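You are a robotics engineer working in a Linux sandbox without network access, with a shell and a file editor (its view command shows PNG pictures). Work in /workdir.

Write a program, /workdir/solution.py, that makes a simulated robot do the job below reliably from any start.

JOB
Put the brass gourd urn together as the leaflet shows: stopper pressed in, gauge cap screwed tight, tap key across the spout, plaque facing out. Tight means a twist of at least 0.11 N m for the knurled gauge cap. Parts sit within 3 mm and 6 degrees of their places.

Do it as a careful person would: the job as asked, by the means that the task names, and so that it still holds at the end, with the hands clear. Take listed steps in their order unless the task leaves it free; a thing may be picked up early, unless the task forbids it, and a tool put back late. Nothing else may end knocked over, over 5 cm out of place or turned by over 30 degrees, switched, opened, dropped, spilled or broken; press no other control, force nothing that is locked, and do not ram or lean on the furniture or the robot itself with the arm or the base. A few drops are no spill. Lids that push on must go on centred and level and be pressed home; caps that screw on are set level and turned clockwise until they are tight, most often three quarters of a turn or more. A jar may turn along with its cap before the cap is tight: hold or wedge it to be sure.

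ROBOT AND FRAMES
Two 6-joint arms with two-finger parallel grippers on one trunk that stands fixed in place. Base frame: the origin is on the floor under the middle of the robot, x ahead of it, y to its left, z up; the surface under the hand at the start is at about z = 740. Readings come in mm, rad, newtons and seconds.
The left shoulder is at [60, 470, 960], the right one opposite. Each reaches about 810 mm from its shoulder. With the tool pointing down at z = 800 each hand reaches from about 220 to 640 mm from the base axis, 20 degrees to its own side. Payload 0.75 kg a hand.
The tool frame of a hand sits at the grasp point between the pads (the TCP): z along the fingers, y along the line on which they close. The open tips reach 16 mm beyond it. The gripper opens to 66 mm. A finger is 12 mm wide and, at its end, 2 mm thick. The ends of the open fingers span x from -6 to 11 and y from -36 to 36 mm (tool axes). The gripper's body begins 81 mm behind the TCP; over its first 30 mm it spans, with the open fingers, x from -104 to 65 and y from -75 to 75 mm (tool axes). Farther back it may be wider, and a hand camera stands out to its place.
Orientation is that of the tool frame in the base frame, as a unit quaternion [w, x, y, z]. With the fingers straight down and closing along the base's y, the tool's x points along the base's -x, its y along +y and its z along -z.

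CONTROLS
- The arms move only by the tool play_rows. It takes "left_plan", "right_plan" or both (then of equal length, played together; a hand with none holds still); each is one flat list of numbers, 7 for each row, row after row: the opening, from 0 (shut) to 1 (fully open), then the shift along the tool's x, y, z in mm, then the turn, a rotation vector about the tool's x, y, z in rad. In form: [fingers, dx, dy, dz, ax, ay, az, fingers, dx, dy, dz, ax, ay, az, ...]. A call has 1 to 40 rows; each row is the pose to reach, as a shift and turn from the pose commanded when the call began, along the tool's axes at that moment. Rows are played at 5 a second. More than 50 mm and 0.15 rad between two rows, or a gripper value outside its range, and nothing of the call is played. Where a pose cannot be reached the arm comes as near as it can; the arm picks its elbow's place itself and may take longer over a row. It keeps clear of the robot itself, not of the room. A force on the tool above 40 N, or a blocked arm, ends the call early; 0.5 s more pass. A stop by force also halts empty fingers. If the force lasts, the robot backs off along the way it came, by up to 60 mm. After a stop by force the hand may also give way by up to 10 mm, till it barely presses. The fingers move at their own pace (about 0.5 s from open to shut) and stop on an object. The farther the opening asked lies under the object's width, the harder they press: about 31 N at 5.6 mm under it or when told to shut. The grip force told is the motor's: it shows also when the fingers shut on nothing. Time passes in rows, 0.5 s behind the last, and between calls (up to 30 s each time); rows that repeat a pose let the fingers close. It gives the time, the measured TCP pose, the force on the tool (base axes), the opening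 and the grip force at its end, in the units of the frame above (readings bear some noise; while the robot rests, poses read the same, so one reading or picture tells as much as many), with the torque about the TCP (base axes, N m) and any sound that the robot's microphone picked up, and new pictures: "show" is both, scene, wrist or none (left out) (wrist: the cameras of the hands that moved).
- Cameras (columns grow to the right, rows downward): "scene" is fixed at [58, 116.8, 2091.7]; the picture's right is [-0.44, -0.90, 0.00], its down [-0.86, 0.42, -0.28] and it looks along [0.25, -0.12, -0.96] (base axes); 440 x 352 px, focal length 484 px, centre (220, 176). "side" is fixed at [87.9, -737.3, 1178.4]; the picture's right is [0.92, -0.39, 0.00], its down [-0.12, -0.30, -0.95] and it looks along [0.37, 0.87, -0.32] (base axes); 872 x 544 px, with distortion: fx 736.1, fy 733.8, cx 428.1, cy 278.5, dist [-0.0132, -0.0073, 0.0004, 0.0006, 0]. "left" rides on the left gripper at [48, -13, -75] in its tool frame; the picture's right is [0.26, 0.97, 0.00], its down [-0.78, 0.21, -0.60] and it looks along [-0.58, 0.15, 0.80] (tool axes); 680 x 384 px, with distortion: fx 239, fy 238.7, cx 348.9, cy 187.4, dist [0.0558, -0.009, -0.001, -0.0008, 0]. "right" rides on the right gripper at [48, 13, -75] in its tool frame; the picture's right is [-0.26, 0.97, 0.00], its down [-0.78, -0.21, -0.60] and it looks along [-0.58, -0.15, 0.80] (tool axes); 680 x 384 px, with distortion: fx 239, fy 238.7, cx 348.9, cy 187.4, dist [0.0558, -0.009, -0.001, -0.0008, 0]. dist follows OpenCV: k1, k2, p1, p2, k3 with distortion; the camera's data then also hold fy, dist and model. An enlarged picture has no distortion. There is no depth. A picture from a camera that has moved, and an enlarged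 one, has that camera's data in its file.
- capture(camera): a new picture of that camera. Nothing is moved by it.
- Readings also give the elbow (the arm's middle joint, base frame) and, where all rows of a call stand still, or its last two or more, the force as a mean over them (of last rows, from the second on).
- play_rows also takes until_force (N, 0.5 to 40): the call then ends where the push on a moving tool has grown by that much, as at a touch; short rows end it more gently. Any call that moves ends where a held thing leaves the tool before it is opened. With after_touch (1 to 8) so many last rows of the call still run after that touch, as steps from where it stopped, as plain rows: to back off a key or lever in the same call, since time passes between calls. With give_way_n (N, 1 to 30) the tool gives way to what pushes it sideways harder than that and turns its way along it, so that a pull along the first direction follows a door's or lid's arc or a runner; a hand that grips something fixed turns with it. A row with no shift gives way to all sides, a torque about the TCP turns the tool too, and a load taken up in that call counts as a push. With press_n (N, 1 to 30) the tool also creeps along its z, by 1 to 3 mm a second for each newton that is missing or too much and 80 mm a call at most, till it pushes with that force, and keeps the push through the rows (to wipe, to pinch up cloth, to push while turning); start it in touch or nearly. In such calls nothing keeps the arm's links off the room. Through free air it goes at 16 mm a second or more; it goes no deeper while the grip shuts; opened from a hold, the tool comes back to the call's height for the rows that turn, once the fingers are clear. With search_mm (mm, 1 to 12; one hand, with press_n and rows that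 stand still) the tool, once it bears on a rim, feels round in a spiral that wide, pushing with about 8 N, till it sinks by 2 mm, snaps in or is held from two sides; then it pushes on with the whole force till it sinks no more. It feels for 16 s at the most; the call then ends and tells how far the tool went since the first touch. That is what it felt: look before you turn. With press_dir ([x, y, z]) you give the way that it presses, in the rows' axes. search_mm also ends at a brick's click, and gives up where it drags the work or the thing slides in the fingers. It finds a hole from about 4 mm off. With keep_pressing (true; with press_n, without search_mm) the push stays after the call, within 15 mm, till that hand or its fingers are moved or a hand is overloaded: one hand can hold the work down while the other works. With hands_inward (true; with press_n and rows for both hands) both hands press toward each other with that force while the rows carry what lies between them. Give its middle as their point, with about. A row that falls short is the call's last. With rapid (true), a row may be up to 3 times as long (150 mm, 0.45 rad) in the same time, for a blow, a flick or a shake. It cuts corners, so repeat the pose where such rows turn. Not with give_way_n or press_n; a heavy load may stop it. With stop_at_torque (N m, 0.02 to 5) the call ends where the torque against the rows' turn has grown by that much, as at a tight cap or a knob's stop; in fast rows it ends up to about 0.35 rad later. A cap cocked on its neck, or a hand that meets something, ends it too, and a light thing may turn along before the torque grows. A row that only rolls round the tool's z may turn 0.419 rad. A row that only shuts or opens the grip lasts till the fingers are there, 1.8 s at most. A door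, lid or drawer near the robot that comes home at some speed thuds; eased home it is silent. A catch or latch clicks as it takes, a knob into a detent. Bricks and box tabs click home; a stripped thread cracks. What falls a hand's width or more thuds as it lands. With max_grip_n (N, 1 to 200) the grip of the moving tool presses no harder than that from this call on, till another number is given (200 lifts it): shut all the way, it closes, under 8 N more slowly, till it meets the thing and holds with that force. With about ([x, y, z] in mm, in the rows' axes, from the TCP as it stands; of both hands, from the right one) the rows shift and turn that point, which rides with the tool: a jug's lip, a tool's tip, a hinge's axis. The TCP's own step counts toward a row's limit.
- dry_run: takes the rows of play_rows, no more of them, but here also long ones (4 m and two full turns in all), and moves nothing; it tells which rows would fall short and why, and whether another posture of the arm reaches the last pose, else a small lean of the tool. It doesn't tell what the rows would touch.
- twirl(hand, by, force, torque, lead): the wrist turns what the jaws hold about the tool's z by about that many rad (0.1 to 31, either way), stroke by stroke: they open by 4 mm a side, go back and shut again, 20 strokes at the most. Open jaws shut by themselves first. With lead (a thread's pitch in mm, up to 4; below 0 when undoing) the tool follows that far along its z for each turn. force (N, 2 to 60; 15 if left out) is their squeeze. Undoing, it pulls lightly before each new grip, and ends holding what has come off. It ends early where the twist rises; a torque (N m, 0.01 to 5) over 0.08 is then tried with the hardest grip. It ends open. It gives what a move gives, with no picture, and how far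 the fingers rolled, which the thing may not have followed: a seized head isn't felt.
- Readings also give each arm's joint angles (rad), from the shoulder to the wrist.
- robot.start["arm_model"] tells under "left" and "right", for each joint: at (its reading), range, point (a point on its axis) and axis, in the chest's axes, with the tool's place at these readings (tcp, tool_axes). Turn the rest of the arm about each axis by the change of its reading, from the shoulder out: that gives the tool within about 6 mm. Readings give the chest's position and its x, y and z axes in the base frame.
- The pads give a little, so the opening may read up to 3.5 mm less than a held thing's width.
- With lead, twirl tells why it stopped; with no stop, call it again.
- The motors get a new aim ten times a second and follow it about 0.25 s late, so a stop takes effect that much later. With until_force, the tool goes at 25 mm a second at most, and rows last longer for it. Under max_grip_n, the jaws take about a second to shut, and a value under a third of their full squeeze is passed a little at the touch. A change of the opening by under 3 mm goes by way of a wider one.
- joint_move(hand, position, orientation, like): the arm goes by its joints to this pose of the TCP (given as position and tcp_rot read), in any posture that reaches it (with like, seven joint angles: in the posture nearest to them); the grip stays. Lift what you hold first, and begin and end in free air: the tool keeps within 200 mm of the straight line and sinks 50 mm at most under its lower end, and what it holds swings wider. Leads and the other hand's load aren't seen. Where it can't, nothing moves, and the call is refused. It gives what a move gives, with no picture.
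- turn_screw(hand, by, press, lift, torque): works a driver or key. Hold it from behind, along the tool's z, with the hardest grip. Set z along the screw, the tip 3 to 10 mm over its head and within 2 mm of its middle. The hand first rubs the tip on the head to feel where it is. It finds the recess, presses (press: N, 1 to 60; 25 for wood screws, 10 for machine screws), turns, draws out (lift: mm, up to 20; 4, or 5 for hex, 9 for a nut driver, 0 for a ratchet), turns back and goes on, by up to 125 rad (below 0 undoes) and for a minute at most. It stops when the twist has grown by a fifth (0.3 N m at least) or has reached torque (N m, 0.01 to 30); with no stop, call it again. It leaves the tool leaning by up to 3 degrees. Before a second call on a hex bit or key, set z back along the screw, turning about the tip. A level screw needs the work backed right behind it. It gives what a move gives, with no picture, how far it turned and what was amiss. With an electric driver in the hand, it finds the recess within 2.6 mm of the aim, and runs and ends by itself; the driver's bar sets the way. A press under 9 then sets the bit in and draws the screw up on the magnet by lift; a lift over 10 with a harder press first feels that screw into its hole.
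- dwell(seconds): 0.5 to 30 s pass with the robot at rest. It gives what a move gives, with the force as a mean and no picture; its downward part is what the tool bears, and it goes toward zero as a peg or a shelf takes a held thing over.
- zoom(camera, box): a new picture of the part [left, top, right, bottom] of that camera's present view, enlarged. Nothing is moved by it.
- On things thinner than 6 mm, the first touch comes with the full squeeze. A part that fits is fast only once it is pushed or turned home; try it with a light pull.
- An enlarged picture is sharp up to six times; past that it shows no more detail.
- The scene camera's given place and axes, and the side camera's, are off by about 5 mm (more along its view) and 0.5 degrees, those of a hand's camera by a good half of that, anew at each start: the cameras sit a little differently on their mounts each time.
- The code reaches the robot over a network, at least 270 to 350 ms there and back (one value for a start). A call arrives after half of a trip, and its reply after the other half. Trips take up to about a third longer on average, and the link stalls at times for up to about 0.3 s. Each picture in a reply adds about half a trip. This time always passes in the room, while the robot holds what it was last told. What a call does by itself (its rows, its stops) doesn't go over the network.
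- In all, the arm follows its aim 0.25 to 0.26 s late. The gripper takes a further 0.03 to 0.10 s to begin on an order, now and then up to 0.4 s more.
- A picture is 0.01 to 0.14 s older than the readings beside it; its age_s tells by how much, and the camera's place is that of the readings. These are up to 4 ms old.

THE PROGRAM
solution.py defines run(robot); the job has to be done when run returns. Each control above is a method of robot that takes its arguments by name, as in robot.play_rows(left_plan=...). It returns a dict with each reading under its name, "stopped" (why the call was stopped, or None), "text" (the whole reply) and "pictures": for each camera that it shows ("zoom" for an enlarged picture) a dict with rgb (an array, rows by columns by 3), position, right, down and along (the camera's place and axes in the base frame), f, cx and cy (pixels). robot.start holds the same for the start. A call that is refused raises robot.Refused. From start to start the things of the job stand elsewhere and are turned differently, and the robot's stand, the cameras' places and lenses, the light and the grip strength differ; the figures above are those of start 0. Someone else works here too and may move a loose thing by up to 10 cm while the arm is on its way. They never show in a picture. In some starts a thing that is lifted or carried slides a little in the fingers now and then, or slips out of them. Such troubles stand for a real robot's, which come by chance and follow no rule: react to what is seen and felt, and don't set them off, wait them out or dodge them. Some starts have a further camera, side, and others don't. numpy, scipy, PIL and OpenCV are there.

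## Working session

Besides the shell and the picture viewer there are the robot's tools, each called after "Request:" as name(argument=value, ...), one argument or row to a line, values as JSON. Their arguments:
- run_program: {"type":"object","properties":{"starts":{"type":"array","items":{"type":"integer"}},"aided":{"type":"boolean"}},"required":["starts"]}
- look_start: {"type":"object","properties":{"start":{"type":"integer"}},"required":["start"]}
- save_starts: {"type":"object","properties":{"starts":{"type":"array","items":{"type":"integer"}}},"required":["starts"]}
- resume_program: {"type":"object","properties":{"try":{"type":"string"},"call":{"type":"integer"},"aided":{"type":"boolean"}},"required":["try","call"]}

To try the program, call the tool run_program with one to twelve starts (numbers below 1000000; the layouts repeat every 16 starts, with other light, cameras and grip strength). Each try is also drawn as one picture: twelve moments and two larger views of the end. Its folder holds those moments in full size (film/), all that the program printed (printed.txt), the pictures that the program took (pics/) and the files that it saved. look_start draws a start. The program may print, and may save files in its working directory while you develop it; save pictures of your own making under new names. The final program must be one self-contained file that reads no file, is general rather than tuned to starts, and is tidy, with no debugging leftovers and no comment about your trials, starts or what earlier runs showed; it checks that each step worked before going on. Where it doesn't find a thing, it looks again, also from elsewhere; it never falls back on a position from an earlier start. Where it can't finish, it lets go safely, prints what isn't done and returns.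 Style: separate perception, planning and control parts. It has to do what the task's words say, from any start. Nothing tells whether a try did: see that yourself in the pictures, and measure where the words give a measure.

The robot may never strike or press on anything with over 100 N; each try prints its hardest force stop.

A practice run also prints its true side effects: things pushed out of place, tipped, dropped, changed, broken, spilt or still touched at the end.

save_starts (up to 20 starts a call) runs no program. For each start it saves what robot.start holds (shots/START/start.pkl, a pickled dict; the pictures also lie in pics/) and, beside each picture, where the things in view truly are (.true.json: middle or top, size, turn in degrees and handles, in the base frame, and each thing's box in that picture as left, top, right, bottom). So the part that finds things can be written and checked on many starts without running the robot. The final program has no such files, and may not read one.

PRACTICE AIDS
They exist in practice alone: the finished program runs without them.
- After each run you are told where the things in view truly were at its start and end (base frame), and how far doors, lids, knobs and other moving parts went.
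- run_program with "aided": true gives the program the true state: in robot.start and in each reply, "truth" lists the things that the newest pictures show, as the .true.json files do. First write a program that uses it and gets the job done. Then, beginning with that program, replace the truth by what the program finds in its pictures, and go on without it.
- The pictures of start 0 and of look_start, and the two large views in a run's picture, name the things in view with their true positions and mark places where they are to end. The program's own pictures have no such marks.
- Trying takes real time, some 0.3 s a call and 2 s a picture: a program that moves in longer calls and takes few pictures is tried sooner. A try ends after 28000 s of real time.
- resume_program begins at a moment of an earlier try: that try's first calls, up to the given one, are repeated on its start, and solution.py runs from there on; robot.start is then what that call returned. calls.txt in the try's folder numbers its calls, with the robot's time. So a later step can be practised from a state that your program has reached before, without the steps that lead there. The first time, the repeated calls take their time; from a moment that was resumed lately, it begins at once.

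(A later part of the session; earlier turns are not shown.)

```bash
cd /workdir && wc -l src/*.py && ls dev
```

```text
   304 src/a_geometry.py
   181 src/b_models.py
    72 src/c_kinematics.py
   174 src/d_belief.py
   237 src/e_vision.py
   341 src/f_eyes.py
   300 src/g_planning.py
   190 src/h_control.py
   276 src/i_handling.py
   255 src/j_job.py
  2330 total
__pycache__
dv.py
f2.py
f3.py
f4.py
f5.py
feas.py
fit_finger.py
fit_parts.py
fit_urn.py
fit_urn2.py
fr1.py
fr2.py
fric.py
kin0.py
mfit.py
mos.py
plot.py
rect.py
replay.py
rig.py
servo_an.py
servo_an2.py
show.py
sol.py
t_base.py
t_collect.py
t_inside.py
t_modes.py
t_press.py
t_probe.py
t_res.py
t_run.py
t_screw.py
t_servo.py
t_servo2.py
t_turn.py
t_vert.py
tp1.py
tp2.py
tp3.py
truth.py
tv1.py
tv2.py
urn1.pkl
urn2.pkl
urnposes.pkl
```

```bash
cd /workdir && cat src/a_*.py src/b_*.py src/c_*.py
```

```text
"""Assembles the brass gourd urn with two arms, guided by their cameras."""
import copy
import itertools
from dataclasses import dataclass, replace
from functools import cached_property, partial

import cv2
import numpy as np
from scipy.spatial import ConvexHull, Delaunay, cKDTree

# ======================================================================
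# Geometry: poses are 4 x 4 matrices, lengths mm, angles rad
# ======================================================================

UP = np.array([0.0, 0.0, 1.0])
DEG = np.pi / 180


def unit(v):
    v = np.asarray(v, float)
    return v / np.maximum(np.linalg.norm(v, axis=-1, keepdims=True), 1e-12)


def rot(vector):
    return cv2.Rodrigues(np.asarray(vector, float))[0]


def rot_vector(R):
    w = 0.5 * np.array([R[2, 1] - R[1, 2], R[0, 2] - R[2, 0], R[1, 0] - R[0, 1]])
    sine, cosine = np.linalg.norm(w), 0.5 * (np.trace(R) - 1)
    if cosine < -0.99:
        return cv2.Rodrigues(np.ascontiguousarray(R))[0].ravel()
    return w if sine < 1e-9 else w * np.arctan2(sine, cosine) / sine


def rot_x(a):
    c, s = np.cos(a), np.sin(a)
    return np.array([[1, 0, 0], [0, c, -s], [0, s, c]])


def rot_y(a):
    c, s = np.cos(a), np.sin(a)
    return np.array([[c, 0, s], [0, 1, 0], [-s, 0, c]])


def rot_z(a):
    c, s = np.cos(a), np.sin(a)
    return np.array([[c, -s, 0], [s, c, 0], [0, 0, 1]])


def pose(R=None, p=(0, 0, 0)):
    T = np.eye(4)
    if R is not None:
        T[:3, :3] = R
    T[:3, 3] = p
    return T


def shift(x, y, z):
    return pose(None, (x, y, z))


def inverse(T):
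    return pose(T[:3, :3].T, -T[:3, :3].T @ T[:3, 3])


def apply(T, points):
    return np.asarray(points, float) @ T[:3, :3].T + T[:3, 3]


def from_six(v):
    return pose(rot(v[3:]), v[:3])


def to_six(T):
    return np.concatenate([T[:3, 3], rot_vector(T[:3, :3])])


def adjoint(T):
    """Turns a small move in the pose's own axes into a twist of its parent's frame."""
    A = np.zeros((6, 6))
    A[:3, :3] = A[3:, 3:] = T[:3, :3]
    A[:3, 3:] = np.cross(T[:3, 3], T[:3, :3].T).T
    return A


def spin(angle):
    return pose(rot_z(angle))


def raised(T, height):
    return shift(0, 0, height) @ T


def between(A, B, part):
    return pose(A[:3, :3] @ rot(part * rot_vector(A[:3, :3].T @ B[:3, :3])), A[:3, 3] + part * (B - A)[:3, 3])


def wrap(angle, period=2 * np.pi):
    return (angle + period / 2) % period - period / 2


def heading(T):
    return np.arctan2(T[1, 0], T[0, 0])


def lean(T):
    """Angle between a pose's z axis and the vertical."""
    return np.arccos(np.clip(T[2, 2], -1, 1))


def spread(counts):
    """For items with these sample counts: each sample's item and its fraction along it."""
    item = np.repeat(np.arange(len(counts)), counts)
    first = np.repeat(np.cumsum(counts) - counts, counts)
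    return item, (np.arange(len(item)) - first + 0.5) / counts[item]


class Lathe:
    """Solid of revolution. The profile (r, z) runs counter-clockwise; `soft` vertices draw
    no crease, `marks` are vertices that carry a printed line."""

    def __init__(self, profile, frame=None, paint="brass", soft=(), marks=()):
        self.frame = np.eye(4) if frame is None else frame
        self.paint = paint
        self.start = np.array(profile, float)
        self.run = np.roll(self.start, -1, 0) - self.start
        self.length = np.linalg.norm(self.run, axis=1)
        self.normal = np.column_stack([self.run[:, 1], -self.run[:, 0]]) / self.length[:, None]
        before = np.roll(self.normal, 1, 0)
        self.turn = np.arctan2(before[:, 0] * self.normal[:, 1] - before[:, 1] * self.normal[:, 0],
                               np.sum(before * self.normal, 1))
        self.bisector = unit(before + self.normal)
        self.crease = np.abs(self.turn) > 55 * DEG
        self.crease[list(soft)] = False
        self.crease[list(marks)] = True
        low, high = self.start[:, 1].min(), self.start[:, 1].max()
        self.centre = apply(self.frame, (0, 0, (low + high) / 2))
        self.radius = np.hypot(self.start[:, 0], self.start[:, 1] - (low + high) / 2).max()
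        self.corner = np.array([0, low - 30])
        cells = np.round(2 * (self.start - self.corner)).astype(np.int32)
        inside = cv2.fillPoly(np.zeros(cells.max(0)[::-1] + 60, np.uint8), [cells], 1)
        self.field = (cv2.distanceTransform(1 - inside, cv2.DIST_L2, 0) - cv2.distanceTransform(inside, cv2.DIST_L2, 0)
                      + inside) / 2

    def moved(self, T):
        twin = copy.copy(self)
        twin.frame, twin.centre = T @ self.frame, apply(T, self.centre)
        return twin

    def distance(self, points):
        p = apply(inverse(self.frame), points)
        cell = 2 * (np.column_stack([np.hypot(p[:, 0], p[:, 1]), p[:, 2]]) - self.corner)
        held = np.clip(cell, 0, np.array(self.field.shape[::-1]) - 1)
        column, row = np.round(held).astype(int).T
        return self.field[row, column] + 0.4 * np.linalg.norm(cell - held, axis=1)

    def surface(self, step):
        """Points and outward normals all over the solid."""
        index, along = spread(np.ceil(self.length / step).astype(int))
        r = self.start[index, 0] + self.run[index, 0] * along
        ring, part = spread(np.ceil(2 * np.pi * r / step).astype(int))
        where = index[ring], along[ring], 2 * np.pi * part
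        return self.place(*where), self.directions(*where)[1]

    def place(self, index, along, azimuth):
        r, z = (self.start[index] + self.run[index] * along[:, None]).T
        return apply(self.frame, np.column_stack([r * np.cos(azimuth), r * np.sin(azimuth), z]))

    def pick(self, eye, step):
        """Chooses samples on the creases and the outline as seen from `eye`."""
        eye = apply(inverse(self.frame), eye)
        distance, bearing = np.hypot(eye[0], eye[1]), np.arctan2(eye[1], eye[0])
        (r, z), (nr, nz) = self.start.T, self.normal.T
        level = nr * r + nz * (z - eye[2])
        ring, part = spread(np.where(r > 0, np.maximum(2 * np.pi * r / step, 8), 0).astype(int))
        across = distance * np.cos(2 * np.pi * part)
        front, front_before = nr[ring] * across > level[ring], nr[ring - 1] * across > level[ring - 1]
        rim = (front != front_before) & (self.turn[ring] > 0)
        keep = rim | (front & front_before & self.crease[ring])
        grazed = (nr > 1e-3) & (np.abs(level) < nr * distance)
        side, along = spread(np.where(grazed, np.round(self.length / step), 0).astype(int))
        offset = np.arccos(np.clip(level[side] / (nr[side] * distance), -1, 1))
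        where = (np.concatenate([ring[keep], side, side]),
                 np.concatenate([np.zeros(keep.sum()), along, along]),
                 bearing + np.concatenate([2 * np.pi * part[keep], offset, -offset]))
        return where, np.concatenate([rim[keep], np.ones(2 * len(side), bool)])

    def directions(self, index, along, azimuth):
        """Tangents and outward normals of the samples."""
        c, s, on_ring = np.cos(azimuth), np.sin(azimuth), (along == 0)[:, None]
        dr, dz = (self.run[index] / self.length[index, None]).T
        nr, nz = np.where(on_ring, self.bisector[index], self.normal[index]).T
        tangent = np.where(on_ring, np.column_stack([-s, c, 0 * c]), np.column_stack([dr * c, dr * s, dz]))
        return tangent @ self.frame[:3, :3].T, np.column_stack([nr * c, nr * s, nz]) @ self.frame[:3, :3].T

    def first_hit(self, eye, points):
        """Where each ray from the eye (0) through its point (1) first meets the solid."""
        back = inverse(self.frame)
        eye = apply(back, eye)
        ray = apply(back, points) - eye
        (r, z), (nr, nz) = self.start.T, self.normal.T
        level, dz = nr * r + nz * (z - eye[2]), ray[:, 2:]
        a = nr ** 2 * np.sum(ray[:, :2] ** 2, 1)[:, None] - (nz * dz) ** 2
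        b = nr ** 2 * (ray[:, :2] @ eye[:2])[:, None] + level * nz * dz
        c = nr ** 2 * (eye[:2] @ eye[:2]) - level ** 2
        square = np.where(np.abs(nr) < 1e-6, 0, b * b - a * c)
        best = np.full(len(ray), np.inf)
        for sign in (-1, 1):
            t = (-b + sign * np.sqrt(np.abs(square))) / np.where(np.abs(a) < 1e-12, 1e-12, a)
            hit_r = np.hypot(eye[0] + t * ray[:, :1], eye[1] + t * ray[:, 1:2]) - r
            hit_z = eye[2] + t * dz - z
            along = (hit_r * self.run[:, 0] + hit_z * self.run[:, 1]) / self.length ** 2
            good = (square >= 0) & (t > 0) & (along >= 0) & (along <= 1) & (np.abs(hit_r * nr + hit_z * nz) < 0.01)
            best = np.minimum(best, np.where(good, t, np.inf).min(1))
        return best


class Block:
    """Convex solid, the hull of the given corners."""

    def __init__(self, corners, frame=None, paint="brass"):
        self.corners = np.array(corners, float) if frame is None else apply(frame, corners)
        self.paint = paint
        hull = ConvexHull(self.corners)
        self.planes, self.faces = hull.equations, self.corners[hull.simplices]
        self.sides = np.unique(self.planes.round(6), axis=0)
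        edges = [(*np.delete(hull.simplices[f], k), f, g)
                 for f, row in enumerate(hull.neighbors) for k, g in enumerate(row)
                 if f < g and self.planes[f, :3] @ self.planes[g, :3] < 0.9999]
        self.a, self.b, self.f, self.g = np.array(edges).T
        self.length = np.linalg.norm(self.corners[self.a] - self.corners[self.b], axis=1)
        self.crease = np.sum(self.planes[self.f, :3] * self.planes[self.g, :3], 1) < 0.5
        self.centre = (self.corners.min(0) + self.corners.max(0)) / 2
        self.radius = np.linalg.norm(self.corners - self.centre, axis=1).max()

    def moved(self, T):
        return Block(self.corners, T, self.paint)

    def distance(self, points):
        return (points @ self.sides[:, :3].T + self.sides[:, 3]).max(1)

    def surface(self, step):
        points, normals = [], []
        for face, plane in zip(self.faces, self.planes):
            n = int(np.linalg.norm(face - np.roll(face, 1, 0), axis=1).max() / step * 1.5) + 1
            mix = np.array([(i, j, n - i - j) for i in range(n + 1) for j in range(n + 1 - i)]) / n
            points.append(mix @ face)
            normals.append(np.tile(plane[:3], (len(mix), 1)))
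        points, normals = np.vstack([self.corners] + points), np.vstack([unit(self.corners - self.centre)] + normals)
        _, first = np.unique(np.floor(points / step), axis=0, return_index=True)
        return points[first], normals[first]

    def place(self, index, along):
        return self.corners[self.a[index]] * (1 - along[:, None]) + self.corners[self.b[index]] * along[:, None]

    def pick(self, eye, step):
        front = self.planes[:, :3] @ eye + self.planes[:, 3] > 0
        rim = front[self.f] != front[self.g]
        shown = (rim | (front[self.f] & self.crease)) & (self.length > 2)
        index, along = spread(np.where(shown, np.round(self.length / step), 0).astype(int))
        return (index, along), rim[index]

    def directions(self, index, along):
        return (unit(self.corners[self.b[index]] - self.corners[self.a[index]]),
                unit(self.planes[self.f[index], :3] + self.planes[self.g[index], :3]))

    def first_hit(self, eye, points):
        height = self.sides[:, :3] @ eye + self.sides[:, 3]
        rate = (points - eye) @ self.sides[:, :3].T
        t = -height / np.where(np.abs(rate) < 1e-9, 1e-9, rate)
        enter, leave = np.where(rate < -1e-9, t, 0).max(1), np.where(rate >= -1e-9, t, np.inf).min(1)
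        return np.where((enter < leave) & (enter > 0), enter, np.inf)


def box(xs, ys, zs, frame=None, paint="brass", rounded=0.0):
    corners = np.array(list(itertools.product(xs, ys, zs)), float)
    if rounded:
        out = np.sign(corners - corners.mean(0))
        ways = unit([w for w in itertools.product((0, 1), repeat=3) if any(w)])
        corners = np.concatenate([corners + rounded * out * (w - 1) for w in ways])
    return Block(corners, frame, paint)


def rod(start, end, radius):
    way = unit(np.subtract(end, start))
    side = unit(np.cross(way, UP if abs(way[2]) < 0.9 else (1, 0, 0)))
    ring = [radius * (np.cos(a) * side + np.sin(a) * np.cross(way, side)) for a in np.arange(6) * np.pi / 3]
    return Block([np.add(p, r) for p in (start, end) for r in ring], paint="dark")


def first_hits(solids, eye, points):
    """Per ray from the eye through a point: the nearest hit (1 is the point) and the solid's number."""
    ray = points - eye
    way = unit(ray)
    best, which = np.full(len(points), np.inf), np.full(len(points), -1)
    for number, solid in enumerate(solids):
        to_centre = solid.centre - eye
        near = np.flatnonzero(to_centre @ to_centre - (way @ to_centre) ** 2 < solid.radius ** 2)
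        if len(near):
            t = solid.first_hit(eye, points[near])
            closer = t < best[near]
            best[near[closer]], which[near[closer]] = t[closer], number
    return best, which
# ======================================================================
# Models: the shapes of the kit, its surroundings and the grippers
# ======================================================================

TABLE_Z = 740.0
TAP_R, GAUGE_R, HOLDER_R, HOLDER_BEARING = 98.5, 96.5, 100.2, -135 * DEG


class Shape:
    """A rigid group of solids. Its origin is the middle of its foot, with z up."""

    def __init__(self, solids, round_=False, step=5.0):
        self.solids, self.round = solids, round_
        self.cloud = np.vstack([s.surface(step)[0] for s in solids])
        self.low, self.high = self.cloud.min(0), self.cloud.max(0)
        self.centre = (self.low + self.high) / 2
        self.radius = np.linalg.norm(self.cloud - self.centre, axis=1).max()

    def shows(self, points, rim):
        """Which of its edge samples are true enough to be matched."""
        return np.ones(len(points), bool)

    def distance(self, points, cap):
        """Signed distances of the points from the shape, as far as they are under `cap`."""
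        best = np.full(len(points), float(cap))
        near = np.flatnonzero(np.maximum(self.low - points, points - self.high).max(1) < cap)
        for solid in self.solids if len(near) else ():
            close = near[np.linalg.norm(points[near] - solid.centre, axis=1) < solid.radius + cap]
            best[close] = np.minimum(best[close], solid.distance(points[close]))
        return best


def urn_shape():
    belly = [(0, 17), (41, 17), (41, 24), (46.4, 28), (51.6, 32), (56.6, 36), (63.2, 44), (67.2, 52), (70, 60),
             (71.9, 70), (71.5, 80), (69, 90), (65.2, 100), (60.8, 108), (54.2, 116), (46.3, 122), (38.2, 128),
             (34, 131), (28, 131), (28, 30), (0, 30)]
    tap, gauge, holder = shift(0, -TAP_R, 0), shift(GAUGE_R, 0, 0), spin(HOLDER_BEARING)
    pipe = pose(rot_x(np.pi / 2), (0, 0, 52.4))
    solids = [
        Lathe([(0, 0), (76, 0), (76, 15.9), (73.8, 18.1), (0, 18.1)], paint="wood"),
        Lathe(belly, soft=(1, 17, 18, 19)),
        Lathe([(28.6, 130.7), (36.1, 130.7), (36.1, 136), (30.1, 136), (30.1, 148), (28.6, 148)], soft=(0,)),
        Lathe([(0, 39.9), (12.4, 39.9), (12.4, 65.5), (8.9, 65.5), (7.5, 62.5), (7.5, 41), (0, 41)], tap,
              soft=(5,), marks=(3,)),
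        Lathe([(0, 55), (5.4, 55), (5.4, 87), (0, 87)], pipe, soft=(1, 2)),
        Lathe([(0, 110), (4.9, 110), (4.9, 121), (0, 121)], pipe, soft=(1, 2)),
        Lathe([(0, 37.3), (4.9, 37.3), (4.9, 45.4), (0, 45.4)], shift(0, -128.1, 0), soft=(2,)),
        Lathe([(6.8, 103.8), (13.5, 103.8), (13.5, 109.8), (9.2, 109.8), (9.2, 117.9), (7.7, 117.9), (6.8, 116)],
              gauge, marks=(5,)),
        Lathe([(0, 44.5), (10.6, 44.5), (10.6, 59.5), (8.8, 59.5), (7, 56.5), (7, 47), (0, 47)], gauge,
              soft=(5,), marks=(3,)),
        box((55, 84), (-4.3, 4.3), (103.8, 108.9)),
        box((50, 87), (-4.3, 4.3), (48, 52.1)),
        box((60, 109.2), (-29, 29), (3.4, 10.9), holder, "wood")]
    for side in (1, -1):
        solids.append(box((93.6, 106.9), (26.4 * side, 29 * side), (10.9, 27.2), holder))
        for x, inward in ((93.6, 1), (106.9, -1)):
            lip = ((0, 10.9), (3, 10.9), (3, 20), (1, 27.2), (0, 27.2))
            solids.append(Block([(x + inward * t, side * y, z) for t, z in lip for y in (22.1, 26.4)], holder))
    return Shape(solids, step=8)


def turned(*profiles):
    return Shape([Lathe(profile, paint=paint, **rest) for profile, paint, rest in profiles], round_=True)


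def leaflet_shape():
    board = pose(rot_y(30 * DEG))
    return Shape([box((0, 2), (-210, 210), (0, 305), board, "pale")], step=25)


SHAPES = {
    "urn": urn_shape(),
    "rack": Shape([box((-25, 125), (-18, 18), (0, 21.7), paint="wood")], step=8),
    "stand": Shape([box((-19.5, 19.5), (-16, 16), (0, 4), paint="wood")]
                   + [box((7.4 * a, 19.5 * a), (3.6 * b, 16 * b), (4, 13.7), paint="wood")
                      for a in (1, -1) for b in (1, -1)]),
    "leaflet": leaflet_shape(),
    "stem": turned(([(0, 0), (21.5, 0), (23, 2), (23, 5), (6.5, 15), (5, 17.5), (5, 81.8), (11, 81.8), (11, 84.8),
                     (5, 84.8), (5, 160.5), (2, 165), (0, 165)], "steel", dict(soft=(4, 5, 6, 9)))),
    "basket": turned(([(5.7, 0), (22.4, 0), (24.95, 3.5), (24.95, 37.9), (24.95, 55), (23.3, 55), (23.3, 3),
                       (7.15, 3), (7.15, 50), (5.65, 50)], "steel", dict(marks=(3,)))),
    "disc": turned(([(5.7, 0), (24.95, 0), (24.95, 3), (11, 3), (11, 17), (5.7, 17)], "steel", {})),
    "dome": turned(([(31, 0), (35.1, 0), (35.1, 12), (38.4, 16), (41.7, 20), (45.6, 25), (48.3, 31), (49.3, 37),
                     (49.2, 44), (47.9, 52), (44.5, 60), (37.6, 68), (27.1, 76), (19.3, 82), (16.5, 87),
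                     (16.5, 104), (14.7, 104), (14, 100), (14, 80), (31, 55)], "brass", dict(marks=(2,)))),
    "stopper": turned(([(0, 0), (11, 0), (15, 10), (0, 10)], "dark", dict(soft=(2,))),
                      ([(0, 10), (17.9, 10), (17.9, 13.6), (13, 15.8), (8, 17.5), (8, 27.7), (10.3, 31.3),
                        (10.3, 33.4), (8, 37.5), (0, 39)], "brass", dict(soft=range(3, 9), marks=(2,)))),
    "cap": turned(([(9.3, 0), (13.55, 0), (13.55, 34.9), (10.8, 36.8), (0, 37), (0, 30), (9.3, 30)],
                   "brass", dict(marks=(2,)))),
    "key": Shape([Lathe([(0, 0), (5.5, 0), (6.9, 2), (6.9, 24.6), (9, 24.7), (5, 27.8), (5, 33), (0, 33)],
                        soft=(3, 5, 6)),
                  box((-20.1, 20.1), (-6, 6), (31.8, 46.8), paint="dark", rounded=3.0)]),
    "tube": turned(([(0, 0), (5, 0), (6, 2)] + [(6, 22.5 + 10 * k) for k in range(5)] + [(6, 88), (5, 90), (0, 90)],
                    "pale", dict(marks=range(3, 8), soft=(9,)))),
    "plaque": Shape([box((-24.8, 24.8), (-3, 3), (0, 43.7), paint="red")]),
}


FULL_OPENING = 66.0
PAD = np.array([3.0, 0.0, 8.0])     # where a part is held, in the tool's axes
ANY_WAY = tuple(np.arange(36) * 10 * DEG)


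@dataclass(frozen=True)
class Grip:
    height: float               # of the held point, on the part's axis
    width: float
    bearings: tuple = ANY_WAY   # ways the tool may point, in the part's axes; all leave the part looking alike

    @property
    def opening(self):
        return min(self.width + 16, FULL_OPENING)


@dataclass(frozen=True)
class Mouth:
    """A place where a part has to find its way in or over something."""
    height: float               # of the part above its seat
    guide: str = "urn"          # the thing whose top it is centred on
    snug: bool = True           # from here on the part is led, and the hand only follows


@dataclass(frozen=True)
class Part:
    name: str
    seat: np.ndarray            # its finished pose, in the urn's axes
    mouths: tuple
    grips: tuple
    mass: float
    leans: tuple = (0.0,)       # tilts about its x axis with which it still goes in
    proud: float = 0.0          # how high above the seat it rests before it is pressed or screwed home


PARTS = {part.name: part for part in (      # in the leaflet's order
    Part("stem", shift(0, 0, 30), (Mouth(118, snug=False), Mouth(7)), (Grip(150, 10),), 0.05),
    Part("basket", shift(0, 0, 115), (Mouth(80, "stem", False), Mouth(33)), (Grip(49, 50),), 0.04),
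    Part("disc", shift(0, 0, 170), (Mouth(25, "basket"),), (Grip(15, 22),), 0.03),
    Part("dome", shift(0, 0, 136), (Mouth(59, snug=False), Mouth(12)), (Grip(99, 33),), 0.15),
    Part("stopper", shift(0, 0, 230), (Mouth(10, "dome"),), (Grip(33.5, 20),), 0.03, proud=2),
    Part("key", shift(0, -TAP_R, 43.8), (Mouth(21.7),),
         (Grip(42, 12, (0, np.pi)), Grip(43, 40, (np.pi / 2, -np.pi / 2))), 0.03),
    Part("tube", shift(GAUGE_R, 0, 50), (Mouth(68),), (Grip(83, 12),), 0.02),
    Part("cap", shift(GAUGE_R, 0, 110), (Mouth(30, "tube", False), Mouth(8)), (Grip(28, 27),), 0.03, proud=4.3),
    Part("plaque", spin(HOLDER_BEARING) @ shift(HOLDER_R, 0, 10.9) @ spin(np.pi / 2), (Mouth(16.3),),
         tuple(Grip(36, 50 if k % 2 else 6, (k * np.pi / 2,)) for k in range(4)), 0.02,
         leans=(0.0, 2 * DEG, 4 * DEG)))}
NECK_GRIP = Grip(148, 60)


class Jaws(Shape):
    """Both fingers' wedges and knuckles. Only their outer outline is true enough to be matched."""

    def __init__(self, opening):
        super().__init__([solid.moved(shift(0, side * opening / 2, 0)) for side in (1, -1)
                          for solid in finger_solids(side)[:2]], step=20)

    def shows(self, points, rim):
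        return rim & ((points[:, 2] > -33) | ((points[:, 2] < -36) & (points[:, 0] > 19.5)))


def finger_solids(side):
    """One finger of a shut gripper: the wedge, the knuckle and the carriage."""
    sections = ((16, (-1.6, 8.5), (-0.4, 0.4)), (-35, (-19.2, 18.7), (4.3, 22.8)))
    return [Block([(x, side * y, z) for z, xs, ys in sections for x in xs for y in ys], paint="dark"),
            Lathe([(0, 6), (8.3, 6), (8.3, 25.5), (0, 25.5)], pose(rot_x(-side * np.pi / 2), (18.6, 0, -48.7)), "dark"),
            box((-24, 19), (5 * side, 26 * side), (-72, -38), paint="dark")]


FINGERS = {side: Shape(finger_solids(side), step=6) for side in (1, -1)}
FINGERTIPS = {side: Shape([Block([(x, side * y, z) for z, xs, ys in ((16, (-1.6, 8.5), (0, 1.5)),
                                                                     (-4, (-8.5, 12.5), (1.4, 9.2)))
                                  for x in xs for y in ys])], step=2.5) for side in (1, -1)}
PALM = [Shape([solid], step=10) for solid in (
    box((-27, 27), (-76, 76), (-102, -73), paint="dark"),
    box((-45, 28), (-26, 26), (-150, -102), paint="dark"),
    box((-28, 28), (-32, 32), (-222, -150), paint="dark"),
    Block([(x, y, z) for x, z in ((-118, -118), (-104, -86), (-70, -106), (-78, -138), (-45, -138), (-45, -118))
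           for y in (-25, 25)], paint="dark"))]
LENS = {side: Shape([box((44, 66), (side, -27 * side), (-97, -72), paint="dark")], step=8) for side in (1, -1)}
# ======================================================================
# Kinematics of one arm
# ======================================================================

UPPER_ARM, FOREARM, HAND_LENGTH = np.array([60.0, 0, 300]), 300.0, 199.7
TOOL_AXES = np.array([[0, 0, 1.0], [0, 1, 0], [-1, 0, 0]])
LOW_LIMIT = np.array([-2.9, -1.7, 0.15, -2.9, 0.22, -2.95])
HIGH_LIMIT = np.array([2.9, 1.17, 2.9, 2.9, 1.8, 2.95])


def tool_pose(point, bearing, tilt, flipped=False):
    """The tool with its pads at `point`, leaning by `tilt` from straight down toward `bearing`.
    The jaws close level; the camera is on the lower side unless flipped."""
    R = rot_z(bearing) @ rot_y(np.pi / 2 - tilt) @ TOOL_AXES @ rot_z(np.pi * flipped)
    return pose(R, point) @ shift(*-PAD)


class Kinematics:
    def __init__(self, shoulder):
        self.shoulder = np.asarray(shoulder, float)

    def chain(self, q):
        """The tool's pose, and each joint's axis and place."""
        base = rot_z(q[0])
        elbow = self.shoulder + base @ rot_y(q[1]) @ UPPER_ARM
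        forearm = base @ rot_y(q[1] + q[2] - np.pi / 2)
        wrist = elbow + FOREARM * forearm[:, 0]
        hand = forearm @ rot_x(q[3]) @ rot_y(q[4])
        axes = np.array([UP, base[:, 1], base[:, 1], forearm[:, 0], hand[:, 1], hand[:, 0]])
        places = np.array([self.shoulder, self.shoulder, elbow, wrist, wrist, wrist])
        return pose(hand @ rot_x(q[5]) @ TOOL_AXES, wrist + HAND_LENGTH * hand[:, 0]), axes, places

    def tool(self, q):
        return self.chain(q)[0]

    def twists(self, q):
        """6 x 6: the twist that each joint gives."""
        _, axes, places = self.chain(q)
        return np.vstack([np.cross(places, axes).T, axes.T])

    def refine(self, q, T, sigma):
        """Corrects rounded joint readings by a reading T of the tool's pose, good to `sigma`."""
        here = self.tool(q)
        J = adjoint(inverse(here)) @ self.twists(q) / sigma[:, None]
        return q + np.linalg.solve(J.T @ J + np.eye(6) / 1e-3 ** 2, J.T @ (to_six(inverse(here) @ T) / sigma))

    def weight_torques(self, q, load=0.0):
        """The torque (N m) with which gravity turns each joint."""
        T, axes, places = self.chain(q)
        masses = ((0.8, 2, 0.3 * places[1] + 0.7 * places[2]), (0.75, 4, 0.5 * (places[2] + places[3])),
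                  (0.7, 6, apply(T, (-10, 0, -130))), (load, 6, T[:3, 3]))
        torques = np.zeros(6)
        for mass, joints, centre in masses:
            torques[:joints] -= 9.81e-3 * mass * np.cross(axes, centre - places)[:joints, 2]
        return torques

    def solve(self, T, slack=0.0):
        """Joint angles for the pose, elbow up; None beyond the working range widened by `slack`."""
        hand = T[:3, :3] @ TOOL_AXES.T
        x, y, z = T[:3, 3] - HAND_LENGTH * hand[:, 0] - self.shoulder
        upper, out = np.linalg.norm(UPPER_ARM), np.hypot(x, y)
        span = np.hypot(out, z)
        if not 100 < span < upper + FOREARM - 0.5:
            return None
        slope = np.arctan2(out, z) - np.arccos((upper ** 2 + span ** 2 - FOREARM ** 2) / (2 * upper * span))
        pitch = np.arctan2(upper * np.cos(slope) - z, out - upper * np.sin(slope))
        waist, shoulder = np.arctan2(y, x), slope - np.arctan2(UPPER_ARM[0], UPPER_ARM[2])
        M = (rot_z(waist) @ rot_y(pitch)).T @ hand
        q = np.array([waist, shoulder, pitch + np.pi / 2 - shoulder, np.arctan2(M[1, 0], -M[2, 0]),
                      np.arccos(np.clip(M[0, 0], -1, 1)), np.arctan2(M[0, 1], M[0, 2])])
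        strained = span > upper + FOREARM - 18 + 100 * slack
        return None if strained or np.any(q < LOW_LIMIT - slack) or np.any(q > HIGH_LIMIT + slack) else q
```

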